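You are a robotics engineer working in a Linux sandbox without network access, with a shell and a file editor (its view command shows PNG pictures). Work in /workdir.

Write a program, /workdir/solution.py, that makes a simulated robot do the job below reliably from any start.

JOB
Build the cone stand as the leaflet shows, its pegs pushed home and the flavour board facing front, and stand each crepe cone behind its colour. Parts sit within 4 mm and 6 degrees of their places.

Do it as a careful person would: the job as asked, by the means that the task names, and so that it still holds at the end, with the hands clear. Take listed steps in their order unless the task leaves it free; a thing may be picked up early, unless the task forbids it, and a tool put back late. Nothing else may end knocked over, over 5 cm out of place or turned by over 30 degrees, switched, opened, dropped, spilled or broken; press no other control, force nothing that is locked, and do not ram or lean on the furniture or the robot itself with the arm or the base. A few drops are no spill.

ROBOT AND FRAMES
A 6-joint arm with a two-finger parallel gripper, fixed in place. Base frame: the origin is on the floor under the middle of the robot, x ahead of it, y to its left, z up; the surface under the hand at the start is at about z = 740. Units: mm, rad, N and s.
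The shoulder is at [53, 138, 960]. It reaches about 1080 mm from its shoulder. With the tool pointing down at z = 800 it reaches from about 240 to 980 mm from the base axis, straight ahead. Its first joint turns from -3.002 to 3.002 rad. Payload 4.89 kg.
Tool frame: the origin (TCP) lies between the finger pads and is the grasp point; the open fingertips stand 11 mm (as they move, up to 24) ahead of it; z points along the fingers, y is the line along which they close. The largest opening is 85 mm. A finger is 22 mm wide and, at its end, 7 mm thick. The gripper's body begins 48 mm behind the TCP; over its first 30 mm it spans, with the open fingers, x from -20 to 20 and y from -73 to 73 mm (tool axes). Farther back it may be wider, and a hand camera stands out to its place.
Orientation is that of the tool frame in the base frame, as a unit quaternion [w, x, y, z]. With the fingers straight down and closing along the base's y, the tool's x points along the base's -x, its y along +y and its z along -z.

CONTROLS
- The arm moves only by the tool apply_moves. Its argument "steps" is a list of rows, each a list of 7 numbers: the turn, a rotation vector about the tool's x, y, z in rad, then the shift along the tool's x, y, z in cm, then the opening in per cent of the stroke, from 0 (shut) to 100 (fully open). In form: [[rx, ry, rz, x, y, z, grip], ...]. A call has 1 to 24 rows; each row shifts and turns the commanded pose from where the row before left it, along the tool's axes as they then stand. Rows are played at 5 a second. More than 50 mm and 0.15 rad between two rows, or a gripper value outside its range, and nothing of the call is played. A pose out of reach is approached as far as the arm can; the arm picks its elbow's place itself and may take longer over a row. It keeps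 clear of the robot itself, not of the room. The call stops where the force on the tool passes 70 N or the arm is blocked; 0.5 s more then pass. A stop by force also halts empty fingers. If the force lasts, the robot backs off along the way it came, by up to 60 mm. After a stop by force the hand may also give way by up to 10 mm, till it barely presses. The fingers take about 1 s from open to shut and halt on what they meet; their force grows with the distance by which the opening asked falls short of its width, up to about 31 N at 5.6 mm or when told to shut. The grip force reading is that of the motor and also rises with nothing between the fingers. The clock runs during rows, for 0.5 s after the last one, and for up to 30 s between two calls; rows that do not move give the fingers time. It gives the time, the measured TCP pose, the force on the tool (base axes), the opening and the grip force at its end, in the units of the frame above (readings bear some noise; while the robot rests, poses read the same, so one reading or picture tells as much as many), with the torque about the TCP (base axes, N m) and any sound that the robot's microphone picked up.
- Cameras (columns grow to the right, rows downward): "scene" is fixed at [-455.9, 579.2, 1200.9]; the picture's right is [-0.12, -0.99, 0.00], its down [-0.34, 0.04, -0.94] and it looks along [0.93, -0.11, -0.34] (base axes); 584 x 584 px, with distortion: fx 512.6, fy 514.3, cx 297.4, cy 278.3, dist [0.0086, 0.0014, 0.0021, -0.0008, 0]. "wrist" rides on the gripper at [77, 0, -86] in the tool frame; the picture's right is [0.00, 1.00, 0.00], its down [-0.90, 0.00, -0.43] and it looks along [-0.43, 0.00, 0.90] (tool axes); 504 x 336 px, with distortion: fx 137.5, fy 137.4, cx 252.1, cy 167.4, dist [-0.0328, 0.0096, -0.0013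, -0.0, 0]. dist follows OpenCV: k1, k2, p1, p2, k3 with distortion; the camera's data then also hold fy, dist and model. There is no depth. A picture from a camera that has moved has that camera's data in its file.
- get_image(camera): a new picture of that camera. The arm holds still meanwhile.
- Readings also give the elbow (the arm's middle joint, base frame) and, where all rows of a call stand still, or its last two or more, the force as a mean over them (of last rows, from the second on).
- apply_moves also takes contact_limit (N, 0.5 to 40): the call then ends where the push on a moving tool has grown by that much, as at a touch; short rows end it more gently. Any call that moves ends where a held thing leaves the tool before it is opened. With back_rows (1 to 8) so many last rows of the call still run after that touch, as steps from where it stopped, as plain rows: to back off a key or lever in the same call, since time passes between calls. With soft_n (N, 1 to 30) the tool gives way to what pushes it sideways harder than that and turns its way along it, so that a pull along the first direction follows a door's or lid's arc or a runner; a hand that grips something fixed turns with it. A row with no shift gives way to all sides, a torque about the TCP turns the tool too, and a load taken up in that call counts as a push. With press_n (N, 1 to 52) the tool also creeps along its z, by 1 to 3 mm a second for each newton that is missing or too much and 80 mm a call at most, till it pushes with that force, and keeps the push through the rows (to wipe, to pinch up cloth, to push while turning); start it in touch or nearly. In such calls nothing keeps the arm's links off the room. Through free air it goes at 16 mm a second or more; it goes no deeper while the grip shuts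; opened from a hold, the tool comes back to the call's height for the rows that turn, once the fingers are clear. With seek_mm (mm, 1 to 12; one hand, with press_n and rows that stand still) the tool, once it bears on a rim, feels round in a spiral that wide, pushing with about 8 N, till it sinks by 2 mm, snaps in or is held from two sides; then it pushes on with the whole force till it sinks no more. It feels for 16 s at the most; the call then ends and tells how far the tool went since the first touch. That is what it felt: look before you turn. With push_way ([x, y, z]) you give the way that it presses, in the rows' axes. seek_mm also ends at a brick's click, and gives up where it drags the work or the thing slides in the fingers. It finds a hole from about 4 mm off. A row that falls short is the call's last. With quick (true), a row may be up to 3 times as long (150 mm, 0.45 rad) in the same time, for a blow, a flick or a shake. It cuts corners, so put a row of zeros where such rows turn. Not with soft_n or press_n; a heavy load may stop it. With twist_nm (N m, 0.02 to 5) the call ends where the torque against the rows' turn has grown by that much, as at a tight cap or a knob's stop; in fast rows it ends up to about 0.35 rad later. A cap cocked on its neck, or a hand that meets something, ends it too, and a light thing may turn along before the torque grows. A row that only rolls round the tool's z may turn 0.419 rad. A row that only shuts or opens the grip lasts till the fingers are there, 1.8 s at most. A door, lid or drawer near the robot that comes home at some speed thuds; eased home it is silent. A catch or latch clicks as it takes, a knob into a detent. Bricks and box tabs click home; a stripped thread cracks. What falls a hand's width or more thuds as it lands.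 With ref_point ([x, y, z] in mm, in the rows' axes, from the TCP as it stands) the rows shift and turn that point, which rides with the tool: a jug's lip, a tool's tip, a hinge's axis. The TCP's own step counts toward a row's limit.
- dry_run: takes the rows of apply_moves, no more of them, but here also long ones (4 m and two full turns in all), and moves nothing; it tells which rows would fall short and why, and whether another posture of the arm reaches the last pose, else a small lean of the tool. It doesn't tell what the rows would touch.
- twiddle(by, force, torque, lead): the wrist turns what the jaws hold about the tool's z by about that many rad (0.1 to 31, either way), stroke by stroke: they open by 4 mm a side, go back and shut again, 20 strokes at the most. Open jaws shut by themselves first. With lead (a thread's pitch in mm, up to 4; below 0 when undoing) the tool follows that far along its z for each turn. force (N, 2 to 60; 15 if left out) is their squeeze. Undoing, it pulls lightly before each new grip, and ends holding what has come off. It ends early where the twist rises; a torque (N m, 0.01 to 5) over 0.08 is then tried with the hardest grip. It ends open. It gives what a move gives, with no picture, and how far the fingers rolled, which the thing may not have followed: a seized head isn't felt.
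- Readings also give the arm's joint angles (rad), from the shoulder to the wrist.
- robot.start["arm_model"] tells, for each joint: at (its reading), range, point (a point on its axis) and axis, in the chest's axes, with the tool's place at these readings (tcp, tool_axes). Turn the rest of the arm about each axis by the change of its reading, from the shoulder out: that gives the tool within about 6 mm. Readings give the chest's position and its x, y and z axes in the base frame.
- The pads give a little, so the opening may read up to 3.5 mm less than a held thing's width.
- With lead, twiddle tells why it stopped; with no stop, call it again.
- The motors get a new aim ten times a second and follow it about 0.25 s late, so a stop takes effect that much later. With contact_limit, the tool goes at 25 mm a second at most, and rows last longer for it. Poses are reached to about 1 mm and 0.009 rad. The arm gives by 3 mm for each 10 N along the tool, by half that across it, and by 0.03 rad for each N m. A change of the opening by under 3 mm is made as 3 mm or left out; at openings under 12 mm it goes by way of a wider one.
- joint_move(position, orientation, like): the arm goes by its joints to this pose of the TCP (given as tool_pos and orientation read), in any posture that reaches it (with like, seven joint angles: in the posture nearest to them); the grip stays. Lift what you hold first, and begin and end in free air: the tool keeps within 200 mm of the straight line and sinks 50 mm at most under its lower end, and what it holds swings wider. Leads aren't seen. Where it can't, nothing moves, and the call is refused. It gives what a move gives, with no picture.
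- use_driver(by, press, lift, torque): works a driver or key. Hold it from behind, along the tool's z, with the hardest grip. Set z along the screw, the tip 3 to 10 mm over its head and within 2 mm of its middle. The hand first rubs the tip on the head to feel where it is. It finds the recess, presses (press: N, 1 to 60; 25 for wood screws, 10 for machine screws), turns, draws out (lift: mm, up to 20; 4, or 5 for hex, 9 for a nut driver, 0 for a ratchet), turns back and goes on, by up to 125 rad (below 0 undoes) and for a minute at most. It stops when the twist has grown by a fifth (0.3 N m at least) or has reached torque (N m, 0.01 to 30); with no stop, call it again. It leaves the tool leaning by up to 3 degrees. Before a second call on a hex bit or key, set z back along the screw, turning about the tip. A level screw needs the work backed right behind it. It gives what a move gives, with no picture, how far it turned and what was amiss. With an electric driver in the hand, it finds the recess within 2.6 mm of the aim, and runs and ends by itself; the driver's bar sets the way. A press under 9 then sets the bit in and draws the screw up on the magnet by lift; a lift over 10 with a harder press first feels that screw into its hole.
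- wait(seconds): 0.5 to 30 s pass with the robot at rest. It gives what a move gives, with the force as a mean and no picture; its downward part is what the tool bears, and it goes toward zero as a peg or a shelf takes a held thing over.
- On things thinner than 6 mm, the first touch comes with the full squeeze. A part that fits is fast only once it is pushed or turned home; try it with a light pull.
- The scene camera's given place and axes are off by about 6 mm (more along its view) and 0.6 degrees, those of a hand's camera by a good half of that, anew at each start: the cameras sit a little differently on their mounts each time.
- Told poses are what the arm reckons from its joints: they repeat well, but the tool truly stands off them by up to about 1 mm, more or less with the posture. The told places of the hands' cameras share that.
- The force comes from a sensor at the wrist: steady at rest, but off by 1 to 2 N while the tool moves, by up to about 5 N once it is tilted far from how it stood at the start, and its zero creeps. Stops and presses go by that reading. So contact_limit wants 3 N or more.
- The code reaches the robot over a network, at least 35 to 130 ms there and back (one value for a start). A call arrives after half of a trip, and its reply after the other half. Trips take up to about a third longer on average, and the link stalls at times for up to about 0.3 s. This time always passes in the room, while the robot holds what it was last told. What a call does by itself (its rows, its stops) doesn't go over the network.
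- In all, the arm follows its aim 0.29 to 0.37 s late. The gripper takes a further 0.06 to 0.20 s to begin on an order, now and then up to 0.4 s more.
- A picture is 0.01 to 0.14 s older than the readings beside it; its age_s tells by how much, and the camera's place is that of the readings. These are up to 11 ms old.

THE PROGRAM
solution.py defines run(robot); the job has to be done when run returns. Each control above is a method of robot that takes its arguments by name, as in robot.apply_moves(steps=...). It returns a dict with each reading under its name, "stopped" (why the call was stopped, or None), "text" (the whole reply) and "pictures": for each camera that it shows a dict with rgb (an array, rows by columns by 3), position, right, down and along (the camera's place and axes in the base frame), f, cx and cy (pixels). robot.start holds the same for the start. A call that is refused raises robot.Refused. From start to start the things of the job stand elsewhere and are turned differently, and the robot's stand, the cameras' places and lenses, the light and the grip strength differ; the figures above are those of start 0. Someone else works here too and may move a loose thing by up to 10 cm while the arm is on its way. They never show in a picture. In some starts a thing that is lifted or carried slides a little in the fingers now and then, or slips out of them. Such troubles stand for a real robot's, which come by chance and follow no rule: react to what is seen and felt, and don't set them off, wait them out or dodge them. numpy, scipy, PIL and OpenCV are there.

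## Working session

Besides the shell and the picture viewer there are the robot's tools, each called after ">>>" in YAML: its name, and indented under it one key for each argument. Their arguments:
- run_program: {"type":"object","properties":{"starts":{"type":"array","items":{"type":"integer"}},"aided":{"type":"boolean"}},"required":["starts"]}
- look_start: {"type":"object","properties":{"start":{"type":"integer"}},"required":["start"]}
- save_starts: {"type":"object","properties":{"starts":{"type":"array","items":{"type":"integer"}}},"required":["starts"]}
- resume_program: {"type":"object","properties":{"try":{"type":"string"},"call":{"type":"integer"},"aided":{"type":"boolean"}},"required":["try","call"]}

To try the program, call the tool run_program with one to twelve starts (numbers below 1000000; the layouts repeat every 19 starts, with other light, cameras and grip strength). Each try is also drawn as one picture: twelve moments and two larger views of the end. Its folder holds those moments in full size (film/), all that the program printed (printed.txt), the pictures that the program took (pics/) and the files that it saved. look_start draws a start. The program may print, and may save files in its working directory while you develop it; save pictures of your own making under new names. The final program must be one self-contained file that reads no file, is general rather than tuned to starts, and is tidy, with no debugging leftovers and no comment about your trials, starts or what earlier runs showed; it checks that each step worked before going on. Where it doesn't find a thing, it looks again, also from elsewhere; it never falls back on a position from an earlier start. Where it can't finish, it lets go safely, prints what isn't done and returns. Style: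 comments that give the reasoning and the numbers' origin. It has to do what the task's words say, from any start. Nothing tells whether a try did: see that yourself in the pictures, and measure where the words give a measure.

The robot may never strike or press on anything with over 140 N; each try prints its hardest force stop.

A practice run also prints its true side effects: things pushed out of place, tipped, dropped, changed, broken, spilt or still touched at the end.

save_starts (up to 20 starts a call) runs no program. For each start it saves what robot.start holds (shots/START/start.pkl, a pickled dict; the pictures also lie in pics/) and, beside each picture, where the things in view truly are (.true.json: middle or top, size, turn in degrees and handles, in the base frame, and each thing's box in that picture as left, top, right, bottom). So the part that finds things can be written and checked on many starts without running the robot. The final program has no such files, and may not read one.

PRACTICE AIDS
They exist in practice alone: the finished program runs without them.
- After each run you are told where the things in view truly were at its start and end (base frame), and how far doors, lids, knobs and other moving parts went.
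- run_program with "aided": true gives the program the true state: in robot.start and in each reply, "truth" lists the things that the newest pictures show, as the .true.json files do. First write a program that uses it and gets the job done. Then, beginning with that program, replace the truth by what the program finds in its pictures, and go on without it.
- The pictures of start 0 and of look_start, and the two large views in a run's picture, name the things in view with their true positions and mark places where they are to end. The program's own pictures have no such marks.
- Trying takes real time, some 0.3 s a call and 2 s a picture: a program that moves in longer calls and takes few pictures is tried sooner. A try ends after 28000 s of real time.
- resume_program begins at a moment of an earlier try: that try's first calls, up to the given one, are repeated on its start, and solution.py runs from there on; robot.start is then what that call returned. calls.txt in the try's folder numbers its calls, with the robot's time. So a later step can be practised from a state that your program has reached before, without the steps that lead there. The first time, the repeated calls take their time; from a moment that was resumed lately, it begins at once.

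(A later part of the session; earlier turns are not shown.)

```bash
cd /workdir && cat src/e_plan.py src/c_arm.py
```

```text
# ------------------------------------------------------------------------- grips and places

class Grip:
    """A way to hold a part, given by where the shut fingertips stand, the hand's heading and
    its tilt, all in the part's frame, or on the table when the part lies there in a rest.
    Only a final grip serves to put the part in its seat."""

    def __init__(self, cost, width, tips, yaw, tilt=0., rest=np.eye(4), final=True):
        self.cost, self.width, self.final = cost, width, final
        self.opening, self.shut, self.widest = width + 14, 0., width + 2.5
        self.tool = inv(rest) @ down(tips, yaw, tilt) @ pose((0, 0, -tip_reach(width)))
        self.pads = pose(12 * UP)  # the point of the tool about which the part swings

    def passes(self, shape):
        """Whether the open fingers clear the part itself, even if they are 2 mm off."""
        fingers = hand_boxes(self.opening - 4, self.opening)
        return box_gaps(fingers, self.tool, shape.skin, -np.inf).min() > 1

    def askew(self):
        """Rough forms of the grip, to fetch a part from a tight place: out of line with its
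        faces, which then take up to 6 mm more room, off their middle, or less deep."""
        for about_x, about_z, shift in itertools.product((0, .35, -.35), (0, .35, -.35),
                                                         (0 * X, 6 * X, -6 * X, -4 * UP)):
            grip, turn = copy.copy(self), (about_x, 0, about_z)
            grip.tool = self.tool @ self.pads @ pose(shift, turn) @ inv(self.pads)
            grip.cost, grip.final = self.cost + 30 * norm(turn) + norm(shift), False
            grip.opening += 10 * norm(turn)
            grip.widest += 12 * norm(turn)
            yield grip


def cone_grip(depth, tilt):
    """A grip by the rim, with the fingertips so far past it. A crepe breaks under the 20 N
    that the jaws give from about a millimetre under a thing's width, so they close only to
    where they touch. The pads stand a little nearer at their tips than at their roots: deep
    between them, a cone that begins to slide wedges itself."""
    ahead = np.array([np.sin(tilt), 0, -np.cos(tilt)])
    grip = Grip(12 * abs(tilt) + (42 - depth) ** 2 / 20, 50,
                (CONE.RIM - 5) * UP + (depth - 5) * ahead, 0, tilt)
    grip.opening, grip.shut = 59., np.interp(depth, (24, 40), (49, 48.7))
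    grip.pads = pose((tip_reach(50) - depth + 5) * UP)
    return grip


def head_grip(yaw, tilt, aside):
    """A peg's head lengthwise, with one finger 1 mm over the shank, which is 8 mm high and
    10 mm wide. It serves to fetch a peg that lies alongside something tall."""
    grip = Grip(12 + abs(aside) / 2, 16, (10.5, 0, 9 + 5 * abs(np.sin(tilt))), yaw, tilt,
                final=False)
    grip.tool = grip.tool @ pose(aside * X)
    return grip


def web_grip(rest, x, yaw, tilt):
    """A shelf by the wood between two of its holes, which takes no room beside it. The pads'
    edges meet the tapering wall 10 to 15 mm from a hole's middle. A finger that is tilted by
    much would enter with one corner only, and wedge the shelf out."""
    tips = (x, 0, 2 + 11 * abs(np.sin(tilt))) + 5 * tilt * heading(yaw)
    grip = Grip(20 + 30 * abs(tilt), HOLE_PITCH - 30, tips, yaw, tilt, rest, final=False)
    grip.opening, grip.widest = HOLE_PITCH - 13, HOLE_PITCH - 19
    return grip


def rescue_grips(name, points, lines, final, rests=slice(None)):
    """Grips over these points of a part that lies in one of its rests, along those of the lines
    (axis, width) that are level then. Taken with the hand tilted one way and put down with it
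    tilted the other way, the part makes a quarter turn."""
    shape, grips = KINDS[name].shape, []
    for rest, point, (axis, width) in itertools.product(RESTS[name][rests], points, lines):
        line, (x, y, z) = rest[:3, :3] @ axis, put(rest, point)
        for side, tilt, clear in itertools.product((QUARTER, -QUARTER),
                                                   (0, .35, -.35, .7, -.7, .87, -.87), (1., 3.5)):
            # A tilted finger, 22 mm wide, comes nearest to the table with one corner.
            tips = (x, y, max(z - 14, 0) + clear + 11 * abs(np.sin(tilt)))
            grip = Grip(8 + 4 * clear, width, tips, np.arctan2(line[1], line[0]) + side, tilt,
                        rest, final)
            if abs(line[2]) < .1 and grip.passes(shape):
                grips.append(grip)
    return grips


BOTH_WAYS = (0., np.pi)
GRIPS = {
    # Across the back tenon: the cheek can't swing, and the camera sees its whole face.
    "cheek": [Grip(0, 26, (0, TENON_Y, SHOULDERS[1] + 3), yaw) for yaw in BOTH_WAYS]
    # Where that is too far: across the front one, tilted so that the links pass the back one.
    + [Grip(10 * tilt, 26, (8 * np.sin(tilt) * np.cos(yaw), -TENON_Y,
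                            SHOULDERS[0] + 2 + 11 * np.sin(tilt)), yaw, tilt)
       for yaw in BOTH_WAYS for tilt in (.55, .7)]
    + rescue_grips("cheek", [(0, TENON_Y, SHOULDERS[1] + 14), (0, -TENON_Y, SHOULDERS[0] + 14)],
                   [(Y, 26)], True),
    # Across its width or between its holes, and from either face.
    "shelf": [Grip(cost + abs(x) / 5, 56, (x, 0, z), yaw, tilt, rest)
              for rest in RESTS["shelf"][:2] for yaw in BOTH_WAYS for x in (0, -20, 20, -45, 45)
              for cost, z, tilt in ((0, 1.5, 0), (12, 5.9, .4), (12, 5.9, -.4), (15, 6, 0))]
    + [web_grip(*way) for way in itertools.product(
        RESTS["shelf"][:2], (-HOLE_PITCH / 2, HOLE_PITCH / 2), (QUARTER, -QUARTER),
        (0, .2, -.2))],
    # The pads end 1.5 mm behind the head's face.
    "peg": [Grip(0, 16, (PEG_HEAD[0] + 12.5, 0, 2), yaw) for yaw in BOTH_WAYS]
    + rescue_grips("peg", [(10.5, 0, 8)], [(Y, 16), (UP, 17)], False)
    + [head_grip(*way) for way in itertools.product((QUARTER, -QUARTER),
                                                    (0, .2, -.2, .35, -.35, .55, -.55), (0, 6, -6))]
    # End to end only where it lies on its side or back: else a finger rides up the shank's tip.
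    + rescue_grips("peg", [(0, 0, 5)], [(X, 37)], False, slice(2, None)),
    # By its upper 16 mm only, as the fingers' links have little room in front of the shelf.
    "board": [Grip(abs(x - 25) / 5, 8, (-x * np.cos(yaw), 0, BOARD_HEIGHT - 16), yaw)
              for yaw in BOTH_WAYS for x in (25, 0, 45, -25)]
    + rescue_grips("board", [(x, 0, BOARD_HEIGHT / 2) for x in (-70, 0, 70)],
                   [(UP, BOARD_HEIGHT), (Y, 8)], False),
    # Far and fallen cones need a tilted hand.
    "cone": [cone_grip(depth, tilt) for depth in (42, 34, 24)
             for tilt in (*np.arange(-7, 8) * .125, -1.35, 1.35)]}
# For a shelf that lies upside down: across one end, with the hand leaning far outward.
END_GRIP = Grip(0, 56, (120, 0, 10.5), 0, -.95, RESTS["shelf"][1], final=False)
# How far a part rises straight up: out of its holder, and a cone also over the other cones.
LIFTS = {"cheek": 40, "shelf": 30, "peg": 30, "board": 30, "cone": 145}

FOOT = PLINTH_TOP - GROOVE_DEPTH  # the height at which the cheeks and the board stand
ROW_Y = (CHEEK_Y - TENON_Y, CHEEK_Y + TENON_Y)  # front and back
SHELF_TOP = [FOOT + z + SHELF_THICK for z in SHOULDERS]
CONE_SINKS = 76.5  # the cone is as wide as its hole this far over its tip
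TENON_FACE = CHEEK_X + 4.5
LEAN = .2 * X  # of the board as it is put in: the hand has no room in front of the shelf otherwise
LEDGE = level((0, ROW_Y[0] - 21, SHELF_TOP[0]))  # a place for the board, in front of the holes

# The leaflet's steps: a kind of part and its seat, which is a pose in the plinth's frame.
STEPS = ([("cheek", level((x, CHEEK_Y, FOOT))) for x in (CHEEK_X, -CHEEK_X)]
         + [("shelf", level((0, y, top - SHELF_THICK))) for y, top in zip(ROW_Y, SHELF_TOP)]
         + [("peg", level((0, y, top), yaw) @ pose((TENON_FACE - PEG_HEAD[0]) * X))
            for y, top in zip(ROW_Y, SHELF_TOP) for yaw in BOTH_WAYS]
         + [("board", level((0, BOARD_Y, FOOT)))]
         + [("cone", level((x, ROW_Y[row], SHELF_TOP[row] - CONE_SINKS)))
            for row in (1, 0) for x in (0, -HOLE_PITCH, HOLE_PITCH)])


# --------------------------------------------------------------------------------- planning

def tumbling(shelf):
    """The tool's poses that turn a shelf end over end, over the place where it lies. Tilting
    from one side to the other, the hand swings it by 1.9 rad, past the plumb line. Then its far
    end meets the table, and it turns in the pads as the hand comes down in an arc. A steep shelf
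    would jam if that end had to slide away, so the arc drags it along instead, by up to 30 mm."""
    table, far = shelf @ inv(RESTS["shelf"][1]), 145 + 129
    pivot = put(inv(shelf @ END_GRIP.tool) @ table, (129, 0, 8.5))  # amid what the pads touch
    for angle in np.linspace(0, np.pi, 16):
        x = 129 - 20 * angle if angle < 1.8 else 145 + far * np.cos(angle) - 10 * np.tan(angle)
        z = 8.5 + far * np.sin(angle) + 22 * (0 < angle < 1.8)
        tilt = np.interp(angle, (0, 1.9, 2.3, np.pi), (-.95, .95, .95, 0))
        yield table @ down((x, 0, z), 0, tilt) @ pose(-pivot)


class Planner(Scene):
    """Chooses grips, and stops on the way for parts that must be turned over first."""
    # Gaps for the hand's boxes and the wrist: those that are wished for, and the least. The
    # boxes of the slanting links have empty corners.
    WISHED = np.array([4, 6, 7, 7, 10, 15, 15, 15, 30])
    LEAST = np.array([0, -1, -2.5, -2.5, -1, 0, 0, 0, 0])
    REGRIP = 70.  # the cost of putting a part down and taking it anew

    def __init__(self, robot):
        super().__init__(robot)
        self.layovers = []  # stops for the part in hand, each with the cost from there on
        self.failures = []  # tool poses at which a part could not be taken or put down

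    def hindrance(self, tool, grip, opening, rise, points):
        """A cost for gripping or letting go at this tool pose: more, the closer things stand,
        the more the hand is tilted, the nearer its last joint is to its limit, and the more
        often it has failed there. One failure may be chance."""
        arm = self.arm
        if tool[2, 2] > -.55 or not all(arm.can_reach(shifted(tool, z * UP)) for z in (0, rise)):
            return np.inf
        gaps = self.gaps(tool, grip.width, opening, points)
        if (gaps < self.LEAST).any():
            return np.inf
        failures = sum(norm(at[:3, 3] - tool[:3, 3]) < 8 and norm(at[:3, :3] - tool[:3, :3]) < .2
                       for at in self.failures)
        return (((self.WISHED - gaps).clip(0) ** 2 / self.WISHED).sum() + 15 * (1 + tool[2, 2])
                + 4 * max(0., abs(arm.posture(tool)[1]) - 2.5) + 40 * max(failures - 1, 0))

    def easiest(self, thing, at, grip, points, taking=False, tool=None):
        """Of the poses that are alike to this one, the least hindered for a grip, with its cost.
        The tool's pose in the part's frame is that of the grip unless it is given."""
        poses = thing.alike(at)
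        rise = LIFTS[thing.name] if taking else 100 if thing.name == "cone" else 45
        costs = [self.hindrance(m @ (grip.tool if tool is None else tool), grip,
                                grip.opening if taking else grip.width + 6, rise, points)
                 for m in poses]
        return min(costs), poses[np.argmin(costs)]

    def at_seat(self, thing, seat, grip, points, tool=None):
        """The cost of letting go at the seat, and the best of the seats that are alike."""
        def easiest(at):
            return self.easiest(thing, self.plinth.at @ at, grip, points, tool=tool)

        if not grip.final:
            return np.inf, seat
        if thing.name == "board":
            return max(easiest(LEDGE)[0], easiest(seat @ pose(13.5 * UP, LEAN))[0]), seat
        cost, at = easiest(seat)
        return cost, inv(self.plinth.at) @ at

    def turning_over(self, thing, at, points):
        """The cost of turning over a shelf that lies upside down on the table at this pose, and
        the pose that has its better end at the end grip."""
        if thing.name != "shelf" or at[2, 2] > -.99 or at[2, 3] > self.table + SHELF_THICK + 5:
            return np.inf, at
        return min([(max(self.hindrance(tool, END_GRIP, END_GRIP.opening, 0, points)
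                         for tool in tumbling(m)), m) for m in thing.alike(at)], key=lambda b: b[0])

    def free_places(self, thing, at, room):
        """The pose, moved level to the two best places for the part: with 12 mm or more to spare
        all round, well within reach, and near."""
        ground, middle = self.ground, put(at, thing.shape.middle)
        cells = np.round((thing.copy(at).skin - middle) / ground.CELL + 40).astype(int)
        footprint = np.zeros((81, 81), np.uint8)
        footprint[cells[:, 0], cells[:, 1]] = 1
        spare = cv2.erode(room, footprint)
        merit = (np.minimum(spare, 130) - abs(norm(ground.grid[..., :2], 2) - 560) / 4
                 - norm(ground.grid - thing.middle, 2) / 15 - 999 * (spare < 12))
        for _ in range(2):
            place = ground.grid[np.unravel_index(merit.argmax(), merit.shape)]
            merit[norm(ground.grid - place, 2) < 80] = -np.inf
            yield shifted(at, (place - middle) * (1, 1, 0))

    def stops(self, thing):
        """Poses in which the part may be put down. The fingers may keep it 1.5 mm too high."""
        room = self.ground.room(self.without(thing))
        stops = [stop for at in turned(level((self.table + 1.5) * UP, yaw_of(self.plinth.at)), 8)
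                 for rest in RESTS[thing.name] for stop in self.free_places(thing, at @ rest, room)]
        if thing.name == "cone":
            stops += [at for at in self.holes if not self.is_taken(thing.copy(at), thing)][-3:]
        return stops

    def detours(self, thing, seat, points):
        """The stops, each with the least cost from there to the seat by up to three more grips,
        and for each grip the least cost that is left once the part is held with it."""
        grips, stops = GRIPS[thing.name], self.stops(thing)
        own = np.array([grip.cost for grip in grips])
        direct = np.array([self.at_seat(thing, seat, grip, points)[0] for grip in grips])
        there = np.zeros((len(stops), len(grips)))
        for i, at in enumerate(stops):
            near = points[norm(points - at[:3, 3], 1) < 480]
            there[i] = [self.easiest(thing, at, grip, near, True)[0] for grip in grips]
        # A stop from which no way on is known is the last resort.
        limit = [min(self.REGRIP + self.turning_over(thing, at, points)[0], 999) for at in stops]
        left = direct
        for _ in range(3):
            further = self.REGRIP + np.minimum((there + own + left).min(1), limit)
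            left = np.minimum(direct, (there + further[:, None]).min(0, initial=np.inf))
        return list(zip(further, stops)), left

    def plan(self, thing, seat):
        """The best grip for a loose part. Also notes the stops that may be needed with it."""
        points, grips = self.obstacles(thing), GRIPS[thing.name]
        self.layovers = []
        cost, thing.at = self.turning_over(thing, thing.at, points)
        if cost < np.inf:
            trace("plan tumble", cost)
            return END_GRIP

        def cheapest(grips, left):
            best = (np.inf, None, None)
            for i in np.argsort([grip.cost for grip in grips], kind="stable"):
                if grips[i].cost < best[0]:
                    cost, at = self.easiest(thing, thing.at, grips[i], points, True)
                    cost += grips[i].cost
                    if cost < best[0]:
                        best = min(best, (cost + left(i), at, grips[i]), key=lambda b: b[0])
            return best

        cost, at, grip = cheapest(grips, lambda i: self.at_seat(thing, seat, grips[i], points)[0])
        if cost > self.REGRIP:
            self.layovers, left = self.detours(thing, seat, points)
            cost, at, grip = cheapest(grips, lambda i: left[i])
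        if not grip and thing.name != "cone":
            rough = [other for grip in grips for other in grip.askew() if other.passes(thing.shape)]
            cost, at, grip = cheapest(rough, lambda i: 0)
        trace("plan", thing.name, cost, grip and grip.cost, grip and (at @ grip.tool)[2, :3], len(self.layovers))
        if not grip:
            thing.known = False  # it may lie otherwise than it seemed to
            raise Trouble(f"no grip on the {thing.name} is within reach")
        thing.at = at
        return grip

    def plan_shove(self, shelf):
        """The hand's pose and its stroke, or None, to push a shelf that stands on its edge over
        with shut fingers: onto its underside, unless there is far more room the other way."""
        points, room = self.obstacles(shelf), self.ground.room(self.without(shelf))
        best = (np.inf, None)
        for side, x, yaw in itertools.product((1, -1), (-34, 34), np.arange(8) * np.pi / 4):
            stroke = 56 * shelf.at[:3, 2] * (side, side, 0)
            grip = Grip(0, 0, shelf.middle + x * shelf.at[:3, 0] + 16 * UP - .45 * stroke, yaw)
            cost = sum(self.hindrance(shifted(grip.tool, way), grip, 0, 50, points)
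                       for way in (0 * stroke, stroke))
            cost += 12 * side - room[self.ground.cells(shelf.skin + stroke)].clip(0, 40).mean()
            best = min(best, (cost, (grip.tool, stroke)), key=lambda b: b[0])
        trace("shove", best[0], best[1] and best[1][1])
        return best[1]

    def destination(self, seat):
        """Where the held part goes next, as it now sits in the fingers: the seat and None, or
        None and a stop."""
        thing, tool, points = self.held, inv(self.hold), self.obstacles()
        cost, seat = self.at_seat(thing, seat, self.grip, points, tool)
        if cost == np.inf and not self.layovers:
            self.layovers = self.detours(thing, seat, points)[0]
        best = (cost, seat, None)
        for further, stop in self.layovers:
            cost, at = self.easiest(thing, stop, self.grip, points, tool=tool)
            best = min(best, (further + cost, None, at), key=lambda b: b[0])
        return best[1:] if best[0] < np.inf else (None, self.as_it_hangs())

    def as_it_hangs(self):
        """A pose on the bare table for the held part, without turning it."""
        thing = self.held.copy(self.arm.at @ self.hold)
        lowest = min(thing.skin[:, 2].min(), put(self.arm.at, hand_points(85))[:, 2].min())
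        return next(self.free_places(thing, shifted(thing.at, (self.table - lowest) * UP),
                                     self.ground.room(self.things)))


# -------------------------------------------------------------------------------------- arm

DOWN = pose(turn=(0, np.pi, 0))


def down(place, yaw, tilt=0.):
    """The tool pointing down, with the camera on the side opposite to the heading yaw. A tilt
    about the closing line swings the fingers toward that heading."""
    return level(place, yaw) @ DOWN @ pose(turn=(0, -tilt, 0))


class Arm:
    """Moves the tool to poses of the base frame, and takes the hand camera's pictures."""
    ROLL_LIMIT = 3.02  # the last joint turns 3.054 rad either way
    BEND = .3  # rad that the elbow keeps from straight, where the arm gets slow and soft
    FOLDED = 230.  # the wrist comes no nearer to the shoulder than this
    GIRTH = 62.  # radius of a ball round each housing of the wrist
    HAND = hand_points(85)

    def __init__(self, robot):
        self.robot, self.mount = robot, Mount()
        self.reading = robot.start
        self.aim = self.at
        self.opening = 85.
        self.walls = []
        self.least_width = -np.inf  # if the fingers are closer than this, their part is gone
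        self.random = np.random.default_rng(0)  # so that a repeated look is from elsewhere
        model = robot.start["arm_model"]
        points, axes = np.array(model["point"]), np.array(model["axis"])

        def between(a, b, axis):
            return norm(np.cross(b - a, axis))

        self.root = points[0] + robot.start["chest position"]
        self.offset = (points[5] - points[0]) @ axes[1]
        self.span = np.cos(self.BEND / 2) * (between(points[1], points[3], axes[1])
                                             + between(points[3], points[4], axes[1]))
        self.wrist = abs((points[6] - points[5]) @ axes[5])
        self.hand = between(points[5], np.array(model["tcp"]), axes[5])

    @property
    def at(self):
        return tool_pose(self.reading)

    @property
    def width(self):
        return self.reading["width"]

    @property
    def force(self):
        return np.array(self.reading["contact_force"])

    def posture(self, tool):
        """For a tool pose: the first joint's angle, the last one's, how much farther the arm
        could go if it keeps 25 mm from the walls, and the middles of the wrist's housings and
        of the forearm's end."""
        centre = tool[:3, 3] - self.hand * tool[:3, 2] - self.root
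        swing = (np.arctan2(centre[1], centre[0])
                 - np.arcsin(min(self.offset / norm(centre[:2]), 1)))
        side = heading(swing + np.pi / 2)
        out = np.cross(tool[:3, 2], side)
        out /= norm(out)
        roll = np.arctan2(out @ tool[:3, 1], -out @ tool[:3, 0])
        end = centre - self.offset * side - self.wrist * out
        links = self.root + [centre, centre - self.wrist * out, end,
                             end + 80 * (UP - heading(swing))]
        hand = put(tool, self.HAND)
        spare = [far - 25 - max(max(links[:, :2] @ way) + self.GIRTH, (hand[:, :2] @ way).max())
                 for way, far in self.walls]
        return swing, roll, min([self.span - norm(end)] + spare), links

    def can_reach(self, tool):
        _, roll, spare, links = self.posture(tool)
        return (spare > 0 and norm(links[2] - self.root) > self.FOLDED
                and abs(roll) < self.ROLL_LIMIT)

    def pulled_in(self, tool):
        """The pose, drawn toward the robot as far as is needed to reach it."""
        inward = (self.root - tool[:3, 3]) * (1, 1, 0)
        for _ in range(200):
            if self.posture(tool)[2] > 0:
                break
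            tool = shifted(tool, 3 * inward / norm(inward))
        return tool

    def split(self, tool):
        """The tool's heading, counted the way the last joint can go, and its lean."""
        lean = Rotation.align_vectors(tool[:3, 2], -UP)[0]
        upright = lean.as_matrix().T @ tool[:3, :3]
        swing, roll = self.posture(tool)[:2]
        yaw = swing - roll + wrap(np.arctan2(-upright[1, 0], -upright[0, 0]) - swing + roll)
        return yaw, lean.as_rotvec()

    def way(self, goal, step):
        """Poses along the straight way to the goal. The lean is blended in the base frame, so
        the wrist goes straight too and stays in reach. Long ways start and end at half speed."""
        (yaw, lean), (end_yaw, end_lean) = self.split(self.aim), self.split(goal)
        line = goal[:3, 3] - self.aim[:3, 3]
        n = int(max(norm(line) / step, (abs(end_yaw - yaw) + norm(end_lean - lean)) / .135)) + 1
        shares = np.r_[0, .5, np.ones(n - 1), .5] if step > 20 else np.r_[0, np.ones(n)]
        return [pose(self.aim[:3, 3] + f * line, lean + f * (end_lean - lean))
                @ down(0 * UP, yaw + f * (end_yaw - yaw)) for f in np.cumsum(shares) / n]

    def play(self, rows, **options):
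        grip = float(np.clip(self.opening / .85, 0, 100))
        for i in range(0, len(rows), 24):
            steps = [[*map(float, row), grip] for row in rows[i:i + 24]]
            try:
                self.reading = self.robot.apply_moves(steps=steps, **options)
            except self.robot.Refused as refusal:
                self.aim = self.at
                raise Trouble(f"a move was refused ({refusal})") from refusal
            stopped = self.reading["stopped"] or ""
            gone = "left the tool" in stopped or self.width < self.least_width
            if gone or stopped:
                self.aim = self.at  # after a stop the robot goes on from where it stands
                if gone:
                    raise Dropped("the part slipped out of the fingers")
                return False
        return True

    def go(self, goal, step=40., rest=0, **options):
        """Moves straight to the goal, step mm a row. Tells whether it got there unstopped."""
        way = self.way(goal, step)
        changes = [inv(last) @ at for last, at in zip(way, way[1:])] + [np.eye(4)] * rest
        there = self.play([[*turn_of(c), *c[:3, 3] / 10] for c in changes], **options)
        miss = inv(goal) @ self.at
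        if not there or norm(miss[:3, 3]) > 8 or norm(turn_of(miss)) > .04:
            trace("short", miss[:3, 3], turn_of(miss), self.posture(goal)[:3], np.array(self.reading["joint angles"]), self.reading["text"][-200:].replace("\n", " ")) if there else 0
            self.aim = self.at
            return False
        # Rows are relative, so the reckoned aim is drawn toward the readings lest it drift;
        # only by a part, as a single reading may lie 0.5 mm or 0.0045 rad off the aim.
        free = norm(miss[:3, 3]) < 1.5 or not options
        self.aim = goal @ pose(.3 * free * miss[:3, 3], .3 * free * turn_of(miss))
        return True

    def move(self, goal, **options):
        if not self.go(goal, **options):
            raise Trouble(f"a move was cut short ({self.reading['stopped']})")

    def by(self, motion, **options):
        """Moves the tool from where it stands by a motion given in the base frame."""
        self.aim = self.at
        return self.go(motion @ self.aim, **options)

    def centre(self, point, target):
        """Brings a point that rides on the tool to within 0.2 mm of the plumb line through the
        target. Steps under 1 mm are not followed, so each correction is made as a small hop."""
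        for _ in range(5):
            miss = target - put(self.at, point)
            if norm(miss[:2]) < .2 and abs(miss[2]) < 1:
                break
            hop = np.array([miss + 4 * UP, 0 * UP, -4 * UP, 0 * UP]) @ self.at[:3, :3] / 10
            self.play(np.c_[0 * hop, hop])
        self.aim = self.at

    def grip(self, opening):
        self.opening = opening
        self.play([np.zeros(6)])
        return self.width

    def look(self):
        picture = self.robot.get_image(camera="wrist")["pictures"]["wrist"]
        return View(picture, self.reading, self.mount)
```

```bash
cd /workdir && sed -n 560,612p runs/063_start1014/calls.txt | cut -c1-60 | paste - - - ; python3 -c "
import glob
f=sorted(glob.glob('runs/063_start1014/pics/*.png'));print(len(f),f[:3],f[-3:])
import json
print(open(f[-1][:-4]+'.json').read()[:800])"; cat dev/lib.py | head -80
```

```text
560 999.5 s get_image	561 1002.2 s apply_moves	562 1007.7 s apply_moves
563 1009.1 s apply_moves	564 1009.1 s get_image	565 1020.1 s apply_moves
566 1020.2 s get_image	567 1030.7 s apply_moves	568 1032.5 s apply_moves
569 1032.6 s get_image	570 1040.5 s apply_moves	571 1040.6 s get_image
572 1052.9 s apply_moves	573 1054.8 s apply_moves	574 1054.8 s get_image
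575 1064.3 s apply_moves	576 1064.4 s get_image	577 1075.6 s apply_moves
578 1077.4 s apply_moves	579 1077.5 s get_image	580 1086.1 s apply_moves
581 1086.1 s get_image	582 1096.7 s apply_moves	583 1098.5 s apply_moves
584 1098.6 s get_image	585 1107.3 s apply_moves	586 1107.3 s get_image
587 1116.7 s apply_moves	588 1118.5 s apply_moves	589 1118.6 s get_image
590 1128.2 s apply_moves	591 1128.2 s get_image	592 1139.4 s apply_moves
593 1141.3 s apply_moves	594 1141.3 s get_image	595 1147.7 s apply_moves
596 1147.7 s get_image	597 1157.6 s apply_moves	598 1157.7 s get_image
599 1164.4 s apply_moves	600 1167.0 s apply_moves	601 1168.6 s apply_moves
602 1168.7 s get_image	603 1174.7 s apply_moves	604 1174.8 s get_image
605 1182.7 s apply_moves	606 1182.8 s get_image	607 1193.1 s apply_moves
608 1194.2 s apply_moves	609 1196.9 s apply_moves	610 1198.3 s apply_moves
611 1198.3 s get_image	612 1199.8 s apply_moves	
210 ['runs/063_start1014/pics/000_scene.png', 'runs/063_start1014/pics/000_wrist.png', 'runs/063_start1014/pics/002_wrist.png'] ['runs/063_start1014/pics/793_wrist.png', 'runs/063_start1014/pics/795_wrist.png', 'runs/063_start1014/pics/797_wrist.png']
{"position": [660.8, 175.1, 1164.0], "right": [-0.2565, 0.9665, -0.0024], "down": [0.7337, 0.1963, 0.6506], "along": [0.6292, 0.1651, -0.7594], "f": 137.5, "cx": 252.1, "cy": 167.4, "fy": 137.4, "dist": [-0.0328, 0.0096, -0.0013, -0.0, 0], "model": "radial", "age_s": 0.032}
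import pickle, time, glob, sys
def trace(*a): print(*a)
for f in sorted(glob.glob('/workdir/src/*.py')): exec(compile(open(f).read(),f,'exec'))
np.set_printoptions(suppress=True,precision=2,linewidth=200)
def truth_of(L):
    tr={}
    for l in L:
        for t in l[2]['truth']: tr[t['name'],tuple(t['centre'])]=t
    return list(tr.values())
def draw(view,things,f=3,others=None,gamma=1):
    im=cv2.resize((255*(view.rgb[...,::-1]/255)**gamma).astype(np.uint8),None,fx=f,fy=f,interpolation=cv2.INTER_CUBIC)
    for t in things:
        m=match(view,t,others or things,1.5)
        if m:
            for p in view.pixels(put(t.at,m[0])): cv2.circle(im,tuple(np.round((p*f+(f-1)/2)*8).astype(int)),7,(255,0,255),-1,8,3)
    return im
SH={'plinth':PLINTH,'cheek':CHEEK,'shelf':SHELF,'peg':PEG,'board':BOARD,'cone':CONE,'rack':RACK,'holder':HOLDER,'tray':TRAY,'leaflet':LEAFLET}
class Log:
    def __init__(s,run):
        s.d=pickle.load(open(sorted(glob.glob(f'/workdir/runs/{run}*/log.pkl'),key=len)[0],'rb')); s.m=Mount(); s.m.__dict__.update(s.d['mount']); s.fits=s.d['fits']
    def view(s,i):
        p,r,_=s.d['views'][i]; v=View(p,r,s.m); v.index=i; return v
    def things(s,snap): return [Thing(n,SH[n],a,k) for n,a,k in snap]
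    def of(s,i): return [f for f in s.fits if f['views']==[i]]
    def show(s,i,f=2,gamma=.7,last=2):
        v=s.view(i); fs=s.of(i)
        if not fs: return draw(v,[],f,gamma=gamma)
        th=[]
        if any(x['frame'] is not None for x in fs) or fs[0]['end'][0][0]=='plinth':
            for x in fs: th+=s.things(x['end'])
        else: th=s.things(max(fs,key=lambda x:x['q'])['end'])
        im=draw(v,th,f,th+s.things(fs[-1]['others']),gamma); cv2.putText(im,str(i),(5,25),0,1,(0,255,255),2); return im
def sheet(ims,cols=2,name='a'):
    ims=list(ims)
    while len(ims)%cols: ims.append(ims[0]*0)
    cv2.imwrite(f'/workdir/v/{name}.png',np.vstack([np.hstack(ims[i:i+cols]) for i in range(0,len(ims),cols)]))
def crop(v,c,F=7,w=70,h=45,gamma=.6,marks=()):
    im=cv2.resize((255*(v.rgb[...,::-1]/255)**gamma).astype(np.uint8),None,fx=F,fy=F,interpolation=cv2.INTER_CUBIC)
    for P,col in marks:
        for p in v.pixels(P): cv2.circle(im,tuple(np.round(p*F+(F-1)/2).astype(int)),1,col,-1)
    u=v.pixels(np.array([c]))[0].astype(int); x=np.clip(u[0]-w,0,504-2*w); y=np.clip(u[1]-h,0,336-2*h)
    return im[y*F:(y+2*h)*F,x*F:(x+2*w)*F]
def dots(v,t,others=()):
    m=match(v,t,others,1.5); return [(put(t.at,m[0]),(255,0,255))] if m else []
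class Fake:
    Refused=KeyError
    def __init__(s,start): s.start=start
def replay(run,start=None):
    """A Job whose survey has been run on a log's first pictures."""
    L=Log(run); n=run.split('start')[1]
    job=Job(Fake(pickle.load(open(f'/workdir/shots/{int(n)%19}/start.pkl','rb'))))
    it=iter(range(999))
    def look_from(goal):
        p,r,_=L.d['views'][next(it)]; job.arm.reading=r; job.arm.aim=job.arm.at; return View(p,r,job.arm.mount)
    job.look_from=look_from
    job.survey(); return job,L
def _dec(x):
    if isinstance(x, tuple) and x and isinstance(x[0], str) and x[0] == 'T':
        t = Thing(x[1]['name'], SH[x[2]], None); t.__dict__.update(x[1]); return t
    if isinstance(x, list): return [_dec(y) for y in x]
    return x
def job_at(run,k):
    L=Log(run); p=L.d['points'][k]; job=Job(Fake(p['start'])); a=job.arm
    a.mount=L.m; a.aim,a.opening,a.reading=p['aim'],p['opening'],p['reading']
    job.__dict__.update({k:_dec(v) for k,v in p['job'].items()})
    g=Ground.__new__(Ground); g.height=p['bare'][0]; g.bare=np.unpackbits(p['bare'][1]).reshape(600,600); axis=(np.arange(600)-299.5)*5
    g.grid=np.stack(np.meshgrid(axis,axis,[g.height],indexing='ij'),-1)[:,:,0]; job.ground=g
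    return job,L,p['view']
```

```bash
cd /workdir && cat src/d_scene.py
```

```text
# ------------------------------------------------------------------------------------ scene

MIDDLE = np.array([480., 400.])  # of the area that the arm reaches on the table
COUNTS = {"shelf": 2, "cheek": 2, "board": 1, "peg": 4, "cone": 6}
FLAVOURS = ["red", "yellow", "brown"]
# Shares of edge points that agree. Right fits reach 0.65 to 0.95 and wrong ones mostly under
# 0.5, but a shelf that is off by one hole reaches 0.7.
SEEN, SURE = .58, .8
# How far a part may turn out to sit differently in the pads: mm across, along the closing line
# and down, then rad about these. A peg is too small to be measured there, and the board shows
# only its edge; their heights are felt instead.
PLAY = {"cheek": (4, .4, 4, .01, .04, .01), "shelf": (4, .4, 4, .002, .04, .002),
        "cone": (4, .4, 4, .05, .04, .05)}


def favourite(scores):
    """The index of the best score; the first, which stands for no change, wins a near tie."""
    return int(np.argmax(np.array(scores) - .03 * (np.arange(len(scores)) > 0)))


def groove_darkness(views, plinth):
    """How much darker than the wood behind it the board's groove is, if the plinth lies at
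    about this pose. The groove is sought up to 8 mm to either side."""
    strip = np.stack(np.meshgrid(np.arange(-80, 81, 8), np.arange(-8, 25, 2) + BOARD_Y,
                                 [PLINTH_TOP]), -1)[:, :, 0]
    lights = [np.median(view.sample("tint", put(plinth, strip))[..., 2], 1) for view in views]
    return np.median([np.median(light[-5:]) - light[:9].min() for light in lights])


def taper_vote(views, shelf, others):
    """Above 0 if a shelf lies at this pose, below 0 if turned over. Its holes taper, so a ring
    between their two sizes is wood on the underside only: even in a blurred picture, its colour
    is at most a quarter of the way to the hole's there, and at least half of it on top."""
    vote = 0.
    for view, x, (z, sense) in itertools.product(views, (-HOLE_PITCH, 0, HOLE_PITCH),
                                                 ((SHELF_THICK, 1), (0, -1))):
        eye = put(inv(shelf), view.eye) - (x, 0, z)
        if sense * eye[2] > norm(eye) / 2:
            rings = put(shelf, [np.c_[circle(x, 0, r), np.full(24, z)] for r in (13, 17, 21)])
            hole, between, wood = view.sample("rgb", rings)[:, view.shows(rings[1], others)]
            vote += sense * (norm(between - wood, 1) - .37 * norm(hole - wood, 1)).sum()
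    return vote


def share_out(names, red, yellow):
    """Gives each of some things one of the names, by how red and how yellow it looks."""
    merit = np.array([{"red": red, "yellow": yellow, "brown": 0 * red}[name] for name in names])
    return [names[i] for i in linear_sum_assignment(merit.T, maximize=True)[1]]


class Scene:
    """What is known of the table, and the looks and moves that keep it up to date."""
    HIGH = 255.  # over the table: the empty hand clears the back row of cones, at 216 mm

    def __init__(self, robot):
        self.arm = Arm(robot)
        self.table = 740.
        self.plinth, self.ground = None, None
        self.loose, self.built, self.fixtures = [], [], []
        self.holes = []  # of the tray, as the poses of the cones that stood in them
        self.held, self.grip, self.hold = None, None, None  # hold: the part's pose in the tool

    @property
    def things(self):
        return [t for t in [self.plinth] + self.built + self.loose + self.fixtures
                if t and t.known]

    def without(self, thing):
        return [t for t in self.things if t is not thing]

    def obstacles(self, thing=None):
        """Points on all other things; those that are being sought may still be where they were."""
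        guessed = [t for t in self.loose if not t.known and t is not thing]
        return np.vstack([np.zeros((1, 3))] + [t.skin for t in self.without(thing) + guessed])

    def upright(self, thing):
        """Whether the part stands as the kit is laid out."""
        return (lean_of(thing.at) < .06
                and abs(thing.place[2] - self.table - KINDS[thing.name].foot) < 6)

    # ---------------------------------------------------------------------------- moving

    def gaps(self, tool, width, opening, points):
        """How far each box of the hand, and last the wrist, is from the points and the table."""
        links = self.arm.posture(tool)[3]
        wrist = min(cdist(links, points[::4]).min(), links[:, 2].min() - self.table)
        near = points[cdist(points, tool[None, :3, 3] - 90 * tool[:3, 2])[:, 0] < 180]
        return np.r_[box_gaps(hand_boxes(width, opening), tool, near, self.table),
                     wrist - Arm.GIRTH]

    def headroom(self, way):
        """For each pose of a way, the height at which the tool is 20 mm clear of everything, and
        a held part, which may slide or swing on the way, 35 mm."""
        arm, points, cell = self.arm, self.obstacles(), 5
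        heights = np.full((600, 600), self.table, np.float32)
        np.maximum.at(heights, tuple((points[:, :2].T / cell + 300).astype(int)), points[:, 2])
        heights = cv2.dilate(heights, np.ones((9, 9)))
        hand = np.vstack([hand_points(arm.width), hand_points(arm.opening)])
        ball = Arm.GIRTH * np.c_[circle(0, 0, .7, 8), -np.ones(8)]
        needed = []
        for at in way:
            part = [put(at @ self.hold, self.held.shape.skin) - 15 * UP] if self.held else []
            points = np.vstack([put(at, hand), *part, *(arm.posture(at)[3][:, None] + ball)])
            below = heights[tuple((points[:, :2].T / cell + 300).astype(int))]
            needed.append(at[2, 3] + (below - points[:, 2]).max() + 20)
        return np.array(needed)

    def travel(self, goal):
        """Rises, crosses over what is in the way, and comes down at the goal. A part is carried
        low for as long as the way is free, so that it hasn't far to fall."""
        def at_height(at, z):
            return arm.pulled_in(shifted(at, (z - at[2, 3]) * UP))

        arm = self.arm
        far = norm((goal - arm.aim)[:2, 3])
        if far > 15 or norm(turn_of(inv(goal) @ arm.aim)) > .15:
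            way = arm.way(goal, 15)
            needed = self.headroom(way)
            height = max(needed.max(), self.table + self.HIGH * (far > 200 and not self.held))
            low = max(arm.aim[2, 3], needed[0])
            free = np.argmax(needed > low) - 2
            if self.held and free > 3 and low < height - 50:
                arm.move(at_height(arm.aim, low))
                arm.move(at_height(way[free], low))
            for end in (arm.aim, goal):
                if end[2, 3] < height:
                    arm.move(at_height(end, height))
        arm.move(goal, rest=1)

    def look(self):
        view = self.arm.look()
        if self.held:
            self.held.at = view.tool @ self.hold
        return view

    def look_from(self, goal):
        self.travel(self.arm.pulled_in(goal))
        return self.look()

    def look_around(self, place, height, radius=115.):
        """Pictures from four sides of a place, with the camera this high over the table or as
        much higher as keeps the hand 20 mm clear. It sits 77 mm beside and 86 mm over the TCP."""
        arm, points, views = self.arm, self.obstacles(), []
        if not self.held:
            arm.opening = 85.
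        swing = arm.posture(down(place, 0))[0] + arm.random.uniform(-.3, .3)
        for yaw in swing + np.array([-2.3, -.77, .77, 2.3]):
            # A held part fills the picture's middle, so the place is then passed on one side.
            offset = put(level(0, yaw), (77 - radius, 120 * bool(self.held), 0))
            tool = arm.pulled_in(down((*(place + offset)[:2], self.table + height - 86), yaw))
            while self.gaps(tool, 0, 85, points).min() < 20:
                tool = arm.pulled_in(shifted(tool, 10 * UP))
            views.append(self.look_from(tool))
        return views

    def overview(self, shift=0.):
        """Pictures of the whole table from high above; a shift gives other points of view."""
        return [self.look_from(down((r - 600 * abs(shift)) * heading(az + shift)
                                    + (self.table + 360) * UP, az + 3 * shift, tilt))
                for az, r, tilt in ((.1, 630, 0), (.47, 600, 0), (.87, 600, 0), (1.31, 640, 0),
                                    (1.22, 760, .26), (.73, 720, .26), (.26, 780, .26))]

    # ------------------------------------------------------------------------- surveying

    def survey(self):
        """Finds the parts that aren't known yet, their holders, the leaflet and the bare table.
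        It looks up to three times, from other places each time."""
        views = []
        for shift in (0, .2, -.2):
            views += self.overview(shift)
            if not self.plinth:
                self.arm.mount.green = np.median([view.greenest() for view in views], 0)
                self.arm.walls = Ground(views, self.table, ()).walls()
                self.calibrate(find(KINDS["plinth"], views, self.table, MIDDLE, 620, 2))
            if self.plinth and all([self.discover(name, views) for name in COUNTS]):
                break
        if not self.plinth:
            raise Trouble("the plinth was not found")
        self.ground = Ground(views, self.table, [self.plinth] + self.loose)
        if self.fixtures:
            return
        self.fixtures = [t for _, t in find(KINDS["leaflet"], views, self.table, MIDDLE, 620, 1)]
        self.holes = [t.at for t in self.loose if t.name == "cone"]
        for kind, name, shape in (("cheek", "rack", RACK), ("board", "holder", HOLDER),
                                  ("cone", "tray", TRAY)):
            parts = [t for t in self.loose if t.name == kind]
            if parts:
                places = np.array([t.place[:2] for t in parts])
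                row = np.linalg.svd(places - places.mean(0))[2][0]
                yaw = np.arctan2(row[1], row[0]) if kind == "cone" else yaw_of(parts[0].at)
                self.fixtures.append(Thing(name, shape, level((*places.mean(0), self.table), yaw)))

    def calibrate(self, candidates):
        """Looks at the plinth in four postures, which gives the camera's true mount, the
        table's height, and the side of the plinth that has the board's groove."""
        arm = self.arm
        for _, plinth in candidates:
            swing = arm.posture(down(plinth.place, 0))[0]
            views = [self.look_from(shifted(down(plinth.place + 255 * UP, swing + turn, tilt),
                                            (50 - 280 * tilt) * heading(swing + turn)))
                     for turn, tilt in ((-1.9, 0), (0, .3), (0, -.45), (1.9, 0))]
            # It may have been moved since the overview.
            found = find(KINDS["plinth"], views, self.table, plinth.place, 130, 1)
            plinth.at = max(turned((found[0][1] if found else plinth).at, 2),
                            key=lambda at: groove_darkness(views, at))
            calibrate(arm.mount, views, plinth)
            trace("calibration", [groove_darkness(views, at) for at in turned(plinth.at, 2)], [agreement([plinth], [view]) for view in views], plinth.place, arm.mount.error[:3, 3])
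            if min(agreement([plinth], [view]) for view in views) > SURE:
                self.plinth, self.table = plinth, plinth.place[2]
                return
            arm.mount.error = np.eye(4)

    def is_taken(self, trial, thing=None):
        """Whether the table and the known things fill much of the room that a part would take
        up. Inside a thing lies what it hides from three sides."""
        skin = trial.skin
        taken = skin[:, 2] < self.table - 3
        for other in self.without(thing):
            if other.name == trial.name:
                taken |= KDTree(other.skin).query(skin)[0] < 4
            local = put(inv(other.at), skin)
            taken |= np.all([other.shape.hides(local, 1e4 * way) for way in (X, Y, UP)], 0)
        return taken.mean() > .4

    def discover(self, name, views):
        """Adds parts of this kind that aren't known yet. Tells whether all are known now."""
        def missing():
            return COUNTS[name] - sum(t.name == name for t in self.built + self.loose)

        kind = KINDS[name]
        if missing():
            for looks, thing in find(kind, views, self.table, MIDDLE, 620, COUNTS[name] + 3, .5):
                score = fit([thing], views, self.things)
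                trace("discover", name, looks / kind.least, score, thing.place)
                # Either colours or edges must be good: from so far away, a thin plate's edges
                # merge in a soft picture.
                enough = SEEN - .15 if looks > kind.least else SURE
                if missing() and score > enough and not self.is_taken(thing):
                    self.loose.append(thing)
        return not missing()

    # ------------------------------------------------------------------------- following

    def spot(self, thing, views):
        """Measures a loose part anew, and seeks it nearby if it isn't where it was."""
        others = self.without(thing)
        best = thing.copy()
        score = fit([best], views, others, frame=level(thing.middle))
        for radius in (40, 130) if self.upright(thing) else ():
            for _, trial in find(KINDS[thing.name], views, self.table, thing.place, radius,
                                 COUNTS[thing.name] + 1):
                # A board looks alike both ways round, but is hardly turned far when it is moved.
                if thing.name == "board":
                    trial.at = min(turned(trial.at, 2), key=lambda at: thing.offset(at)[1])
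                agrees = fit([trial], views, others)
                if agrees > score + .05 and not self.is_taken(trial, thing):
                    best, score = trial, agrees
            if score > SURE:
                break
        trace("MOVED" if score > SEEN and norm(best.middle - thing.middle) > 9 else "spot", thing.name, score, best.middle - thing.middle)
        if score > SEEN:
            self.put_right(thing, best.at, views)
        return score > SEEN

    def put_right(self, thing, at, views):
        """Notes where a loose part has been found. A shelf whose faces don't show is taken not
        to have turned over. If a cone stands in another place, the tray may have been moved,
        and it is no longer sure which cone is which."""
        if thing.name == "shelf":
            at = max(at, at @ RESTS["shelf"][1], key=lambda at: (
                taper_vote(views, at, self.without(thing)), at[:3, 2] @ thing.at[:3, 2]))
            trace("FLIPPED" if at[:3, 2] @ thing.at[:3, 2] < -.5 else "face", taper_vote(views, at, self.without(thing)), at[2, 2])
        moved = norm(at[:2, 3] - thing.place[:2]) > 20
        thing.at, thing.known = at, True
        thing.sunk = KINDS[thing.name].sunk * self.upright(thing)
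        if moved and thing.name == "cone" and thing.sunk:
            for other in self.loose:
                other.colour = None if other.sunk else other.colour

    def settled(self, thing):
        """The part laid down exactly, if it is nearly in one of its ways of lying on the table,
        or of standing in its holder."""
        place = (*thing.middle[:2], self.table)
        ways = [thing.copy(level(place, yaw_of(thing.at @ inv(rest))) @ rest)
                for rest in RESTS[thing.name] + [level(KINDS[thing.name].foot * UP)]
                if lean_of(thing.at @ inv(rest)) < .15]
        ways = [way for way in ways if norm(way.middle - thing.middle) < 5]
        return min(ways, key=lambda way: norm(way.middle - thing.middle), default=None)

    def guesses(self, thing, views, centre, radius):
        """Poses in which a part is likely to be: as it was, where the hand stands it on the stand,
        as the kit is laid out, or lying like that on the stand."""
        poses = [thing.at] + [self.plinth.at @ seat for name, seat in STEPS + [("board", LEDGE)]
                              if name == thing.name]
        for floor in (0, PLINTH_TOP, *SHELF_TOP) if thing.name == "shelf" else (0,):
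            poses += [t.at for _, t in find(KINDS[thing.name], views, self.table + floor, centre,
                                            radius, COUNTS[thing.name] + 1, .6 if floor else 1)]
        return [at for at in poses if abs(at[:2, 3] - centre[:2]).max() < radius]

    def locate(self, thing, views, centre, radius):
        """Finds a part that may lie in any way within a square round the centre. It has to fit
        the pictures' edges, and to fill room in which they show something new. Returns the
        share of its edges that agree and the part, or 0 and None."""
        others, trials = self.without(thing), []
        maps = [novelty(view, thing.name, others, self.ground) for view in views]
        for at in (self.guesses(thing, views, centre, radius)
                   + seek(thing, views, maps, self.table, centre, radius)[:10]):
            trial = Thing(thing.name, thing.shape, at)
            score = fit([trial], views, others, ANY_WAY, frame=level(trial.middle))
            if thing.name == "cone":  # its x is made to point down, as in its way of lying
                trial.at = trial.at @ level(0, np.arctan2(-trial.at[2, 1], -trial.at[2, 0]))
            trials.append((score, trial))
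            trial = self.settled(trial)
            if trial:
                trials.append((fit([trial], views, others, frame=level(trial.middle)) + .04, trial))
        trials = [(score, newness(trial, views, maps, others), trial) for score, trial in trials
                  if score > SEEN and not self.is_taken(trial, thing)]
        trials = sorted([t for t in trials if t[1] > .54], key=lambda t: -t[0] - t[1])
        trace("locate", thing.name, *[np.r_[s, f, t.middle, t.at[2, :3]] * (100, 100, 1, 1, 1, 1, 1, 1) for s, f, t in trials[:3]])
        return trials[0][::2] if trials else (0, None)

    def sightings(self, thing):
        """Looks for a part round the place where it was last, then all over the table. Where it
        seems to be, it is located from close by. Yields each result, with the pictures."""
        size = np.ptp(thing.shape.skin, axis=0).max()
        last = np.r_[thing.middle[:2], self.table + 60]
        everywhere = [np.r_[MIDDLE + step, last[2]]
                      for step in itertools.product((-300, 0, 300), repeat=2)]
        for places in ([last], everywhere):
            views = self.overview() if places is everywhere else self.look_around(last, 360)
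            self.see_stand(views)
            for place in sorted(places, key=lambda p: norm(p - last)):
                _, found = self.locate(thing, views, place, 170 + size / 2)
                if found:
                    close = self.look_around(found.middle,
                                             found.middle[2] - self.table + 130 + size / 2)
                    self.see_stand(close)
                    yield (*self.locate(found, close, found.middle, 30 + size * .7), close)

    def search(self, thing):
        """Finds a part that has fallen or been moved. The stand's straight edges can mimic a
        part, so a middling fit counts only if there is no good one anywhere."""
        score, found, views = 0, None, []
        for sighting in self.sightings(thing):
            if sighting[0] > score:
                score, found, views = sighting
            if score > SURE - .05:
                break
        if not found:
            raise Trouble(f"the {thing.name} was not found")
        self.put_right(thing, found.at, views)
        if thing.name == "board":
            self.read_board(thing, views)

    def see_stand(self, views):
        """Measures the stand anew, and seeks it nearby if it has been moved."""
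        frame = [self.plinth] + [t for t in self.built if t.name in ("cheek", "shelf")]
        others = [t for t in self.things if t not in frame] + [self.held] * bool(self.held)
        if min(norm(view.eye - self.plinth.place) for view in views) > 450:
            return False

        def attempt(at):
            change = at @ inv(self.plinth.at)
            group = [t.copy(change @ t.at) for t in frame]
            return fit(group, views, others, (8, 8, 1, 0, 0, .1)), group[0].at

        score, at = attempt(self.plinth.at)
        if score < SEEN:
            # The plinth looks much alike both ways round, but is hardly turned far.
            guesses = [min(turned(t.at, 2), key=lambda at: self.plinth.offset(at)[1])
                       for _, t in find(KINDS["plinth"], views, self.table, at[:3, 3], 130, 1)]
            guesses += [at @ level((x, y, 0), yaw) for x in (-15, 0, 15) for y in (-15, 0, 15)
                        for yaw in (-.07, 0, .07)]
            score, at = max([(score, at)] + [attempt(g) for g in guesses], key=lambda a: a[0])
        change = at @ inv(self.plinth.at)
        trace("STAND" if score > SEEN and norm(at[:3, 3] - self.plinth.place) > 6 else "stand", score, (inv(self.plinth.at) @ at)[:3, 3], turn_of(change)[2])
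        if score > SEEN:
            for thing in [self.plinth] + self.built:
                thing.at = change @ thing.at
        return score > SEEN

    def square(self):
        """Flat pads leave a held part no offset along, and no turn but about, the closing line."""
        across = self.hold[:3, :3] @ self.grip.tool[:3, 1]
        skew = Rotation.align_vectors([0, 1, 0], across)[0].as_rotvec()
        pads = self.grip.pads
        self.hold = pads @ pose(turn=skew) @ inv(pads) @ self.hold
        self.hold[1, 3] -= (self.hold @ self.grip.tool @ pads)[1, 3]

    def see_held(self, view):
        """Measures the part in the fingers. It may have slid down in them, or swung. Tells
        whether it was seen."""
        thing = self.held
        if thing.name not in PLAY:
            return True
        before = self.hold  # trace
        self.square()
        # A frame between the pads, with its y along the closing line and its z downward.
        pads = view.tool @ self.grip.pads
        pads = pads @ pose(turn=np.arctan2(-pads[2, 0], -pads[2, 2]) * Y)

        def trials(slides, swings):
            between = inv(pads) @ view.tool @ self.hold
            return [thing.copy(pads @ pose(slid * UP, swung * Y) @ between)
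                    for slid in slides for swung in swings]

        def best_of(trials):
            scores = [fit([t], [view], self.things, PLAY[thing.name], (3, 2, 1.5, 1.5), pads)
                      for t in trials]
            return max(scores), trials[favourite(scores)]

        score, best = best_of(trials((0, 4, 8, 12), (0, .05, -.05)))
        if score < SURE + .08:
            wider = (trials(range(-8, 40, 4), np.arange(-.3, .31, .06)) if thing.name == "cone"
                     else []) + trials((0, 5, 10, 15), np.arange(-1.6, 1.6, .04))
            other = best_of(sorted(wider, key=lambda t: -agreement([t], [view], self.things))[:8])
            if other[0] > max(score, SEEN) + .12:
                score, best = other
                trace("SWUNG", thing.name, score)
        if score > SEEN:
            self.hold = inv(view.tool) @ best.at
        thing.at = view.tool @ self.hold
        P = self.grip.pads  # trace
        d = inv(P) @ self.hold @ inv(before) @ P  # trace
        trace("held", score, d[:3, 3], turn_of(d), (inv(P) @ self.hold @ self.grip.tool @ P)[:3, 3])
        return score > SEEN

    # --------------------------------------------------------------------------- colours

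    def read_board(self, board, views):
        """Turns the board's pose so that its print is at the front and upright, and notes the
        colours. Each patch is about 50 mm wide, between 25 and 53 mm up."""
        # The blank back is even; on the front, yellow has far less blue than the others.
        board.colour, contrast = None, .2
        spots = np.array([(x, -4.6, z) for x in range(-15, 16, 5) for z in (36, 41, 46)])
        for at in turned(board.at, 2) + turned(board.at @ pose(BOARD_HEIGHT * UP, np.pi * X), 2):
            # At a grazing angle the print merges with the white edge.
            eyes = put(inv(at), [view.eye for view in views]) - board.shape.middle
            facing = [view for view, eye in zip(views, eyes) if -eye[1] > .25 * norm(eye)]
            patches = [samples("tint", facing, put(at, spots + x * X), [board] + self.things)
                       for x in (-58, 0, 58) if facing]
            if min(map(len, patches), default=0) > 9:
                red, blue, _ = np.transpose([np.median(p, 0) for p in patches])
                trace("patches", red, blue)
                if np.ptp(blue) > contrast:
                    best, board.colour, contrast = at, share_out(FLAVOURS, red, -blue), np.ptp(blue)
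        if board.colour:
            board.at = best

    def read_cones(self, cones, views):
        """Notes the cones' colours by the fruit round the cream. Against the table, only the red
        fruit is redder than 1, and only the yellow has no parts darker than -0.55."""
        fruit = np.vstack([np.c_[circle(0, 0, r), np.full(24, CONE.RIM + 1)] for r in (13, 16, 19)])
        seen = [samples("tint", views, put(cone.at, fruit), ()) for cone in cones]
        if min(map(len, seen)) < 50:
            return
        names = FLAVOURS * 2
        for other in self.built + self.loose:
            if other.name == "cone" and other not in cones and other.colour in names:
                names.remove(other.colour)
        red = np.array([np.quantile(s[:, 0], .9) for s in seen]) - 1
        yellow = np.array([np.quantile(s[:, 2], .2) for s in seen]) + .55
        trace("fruit", red, yellow)
        for cone, colour in zip(cones, share_out(names, red, yellow)):
            cone.colour = colour
```

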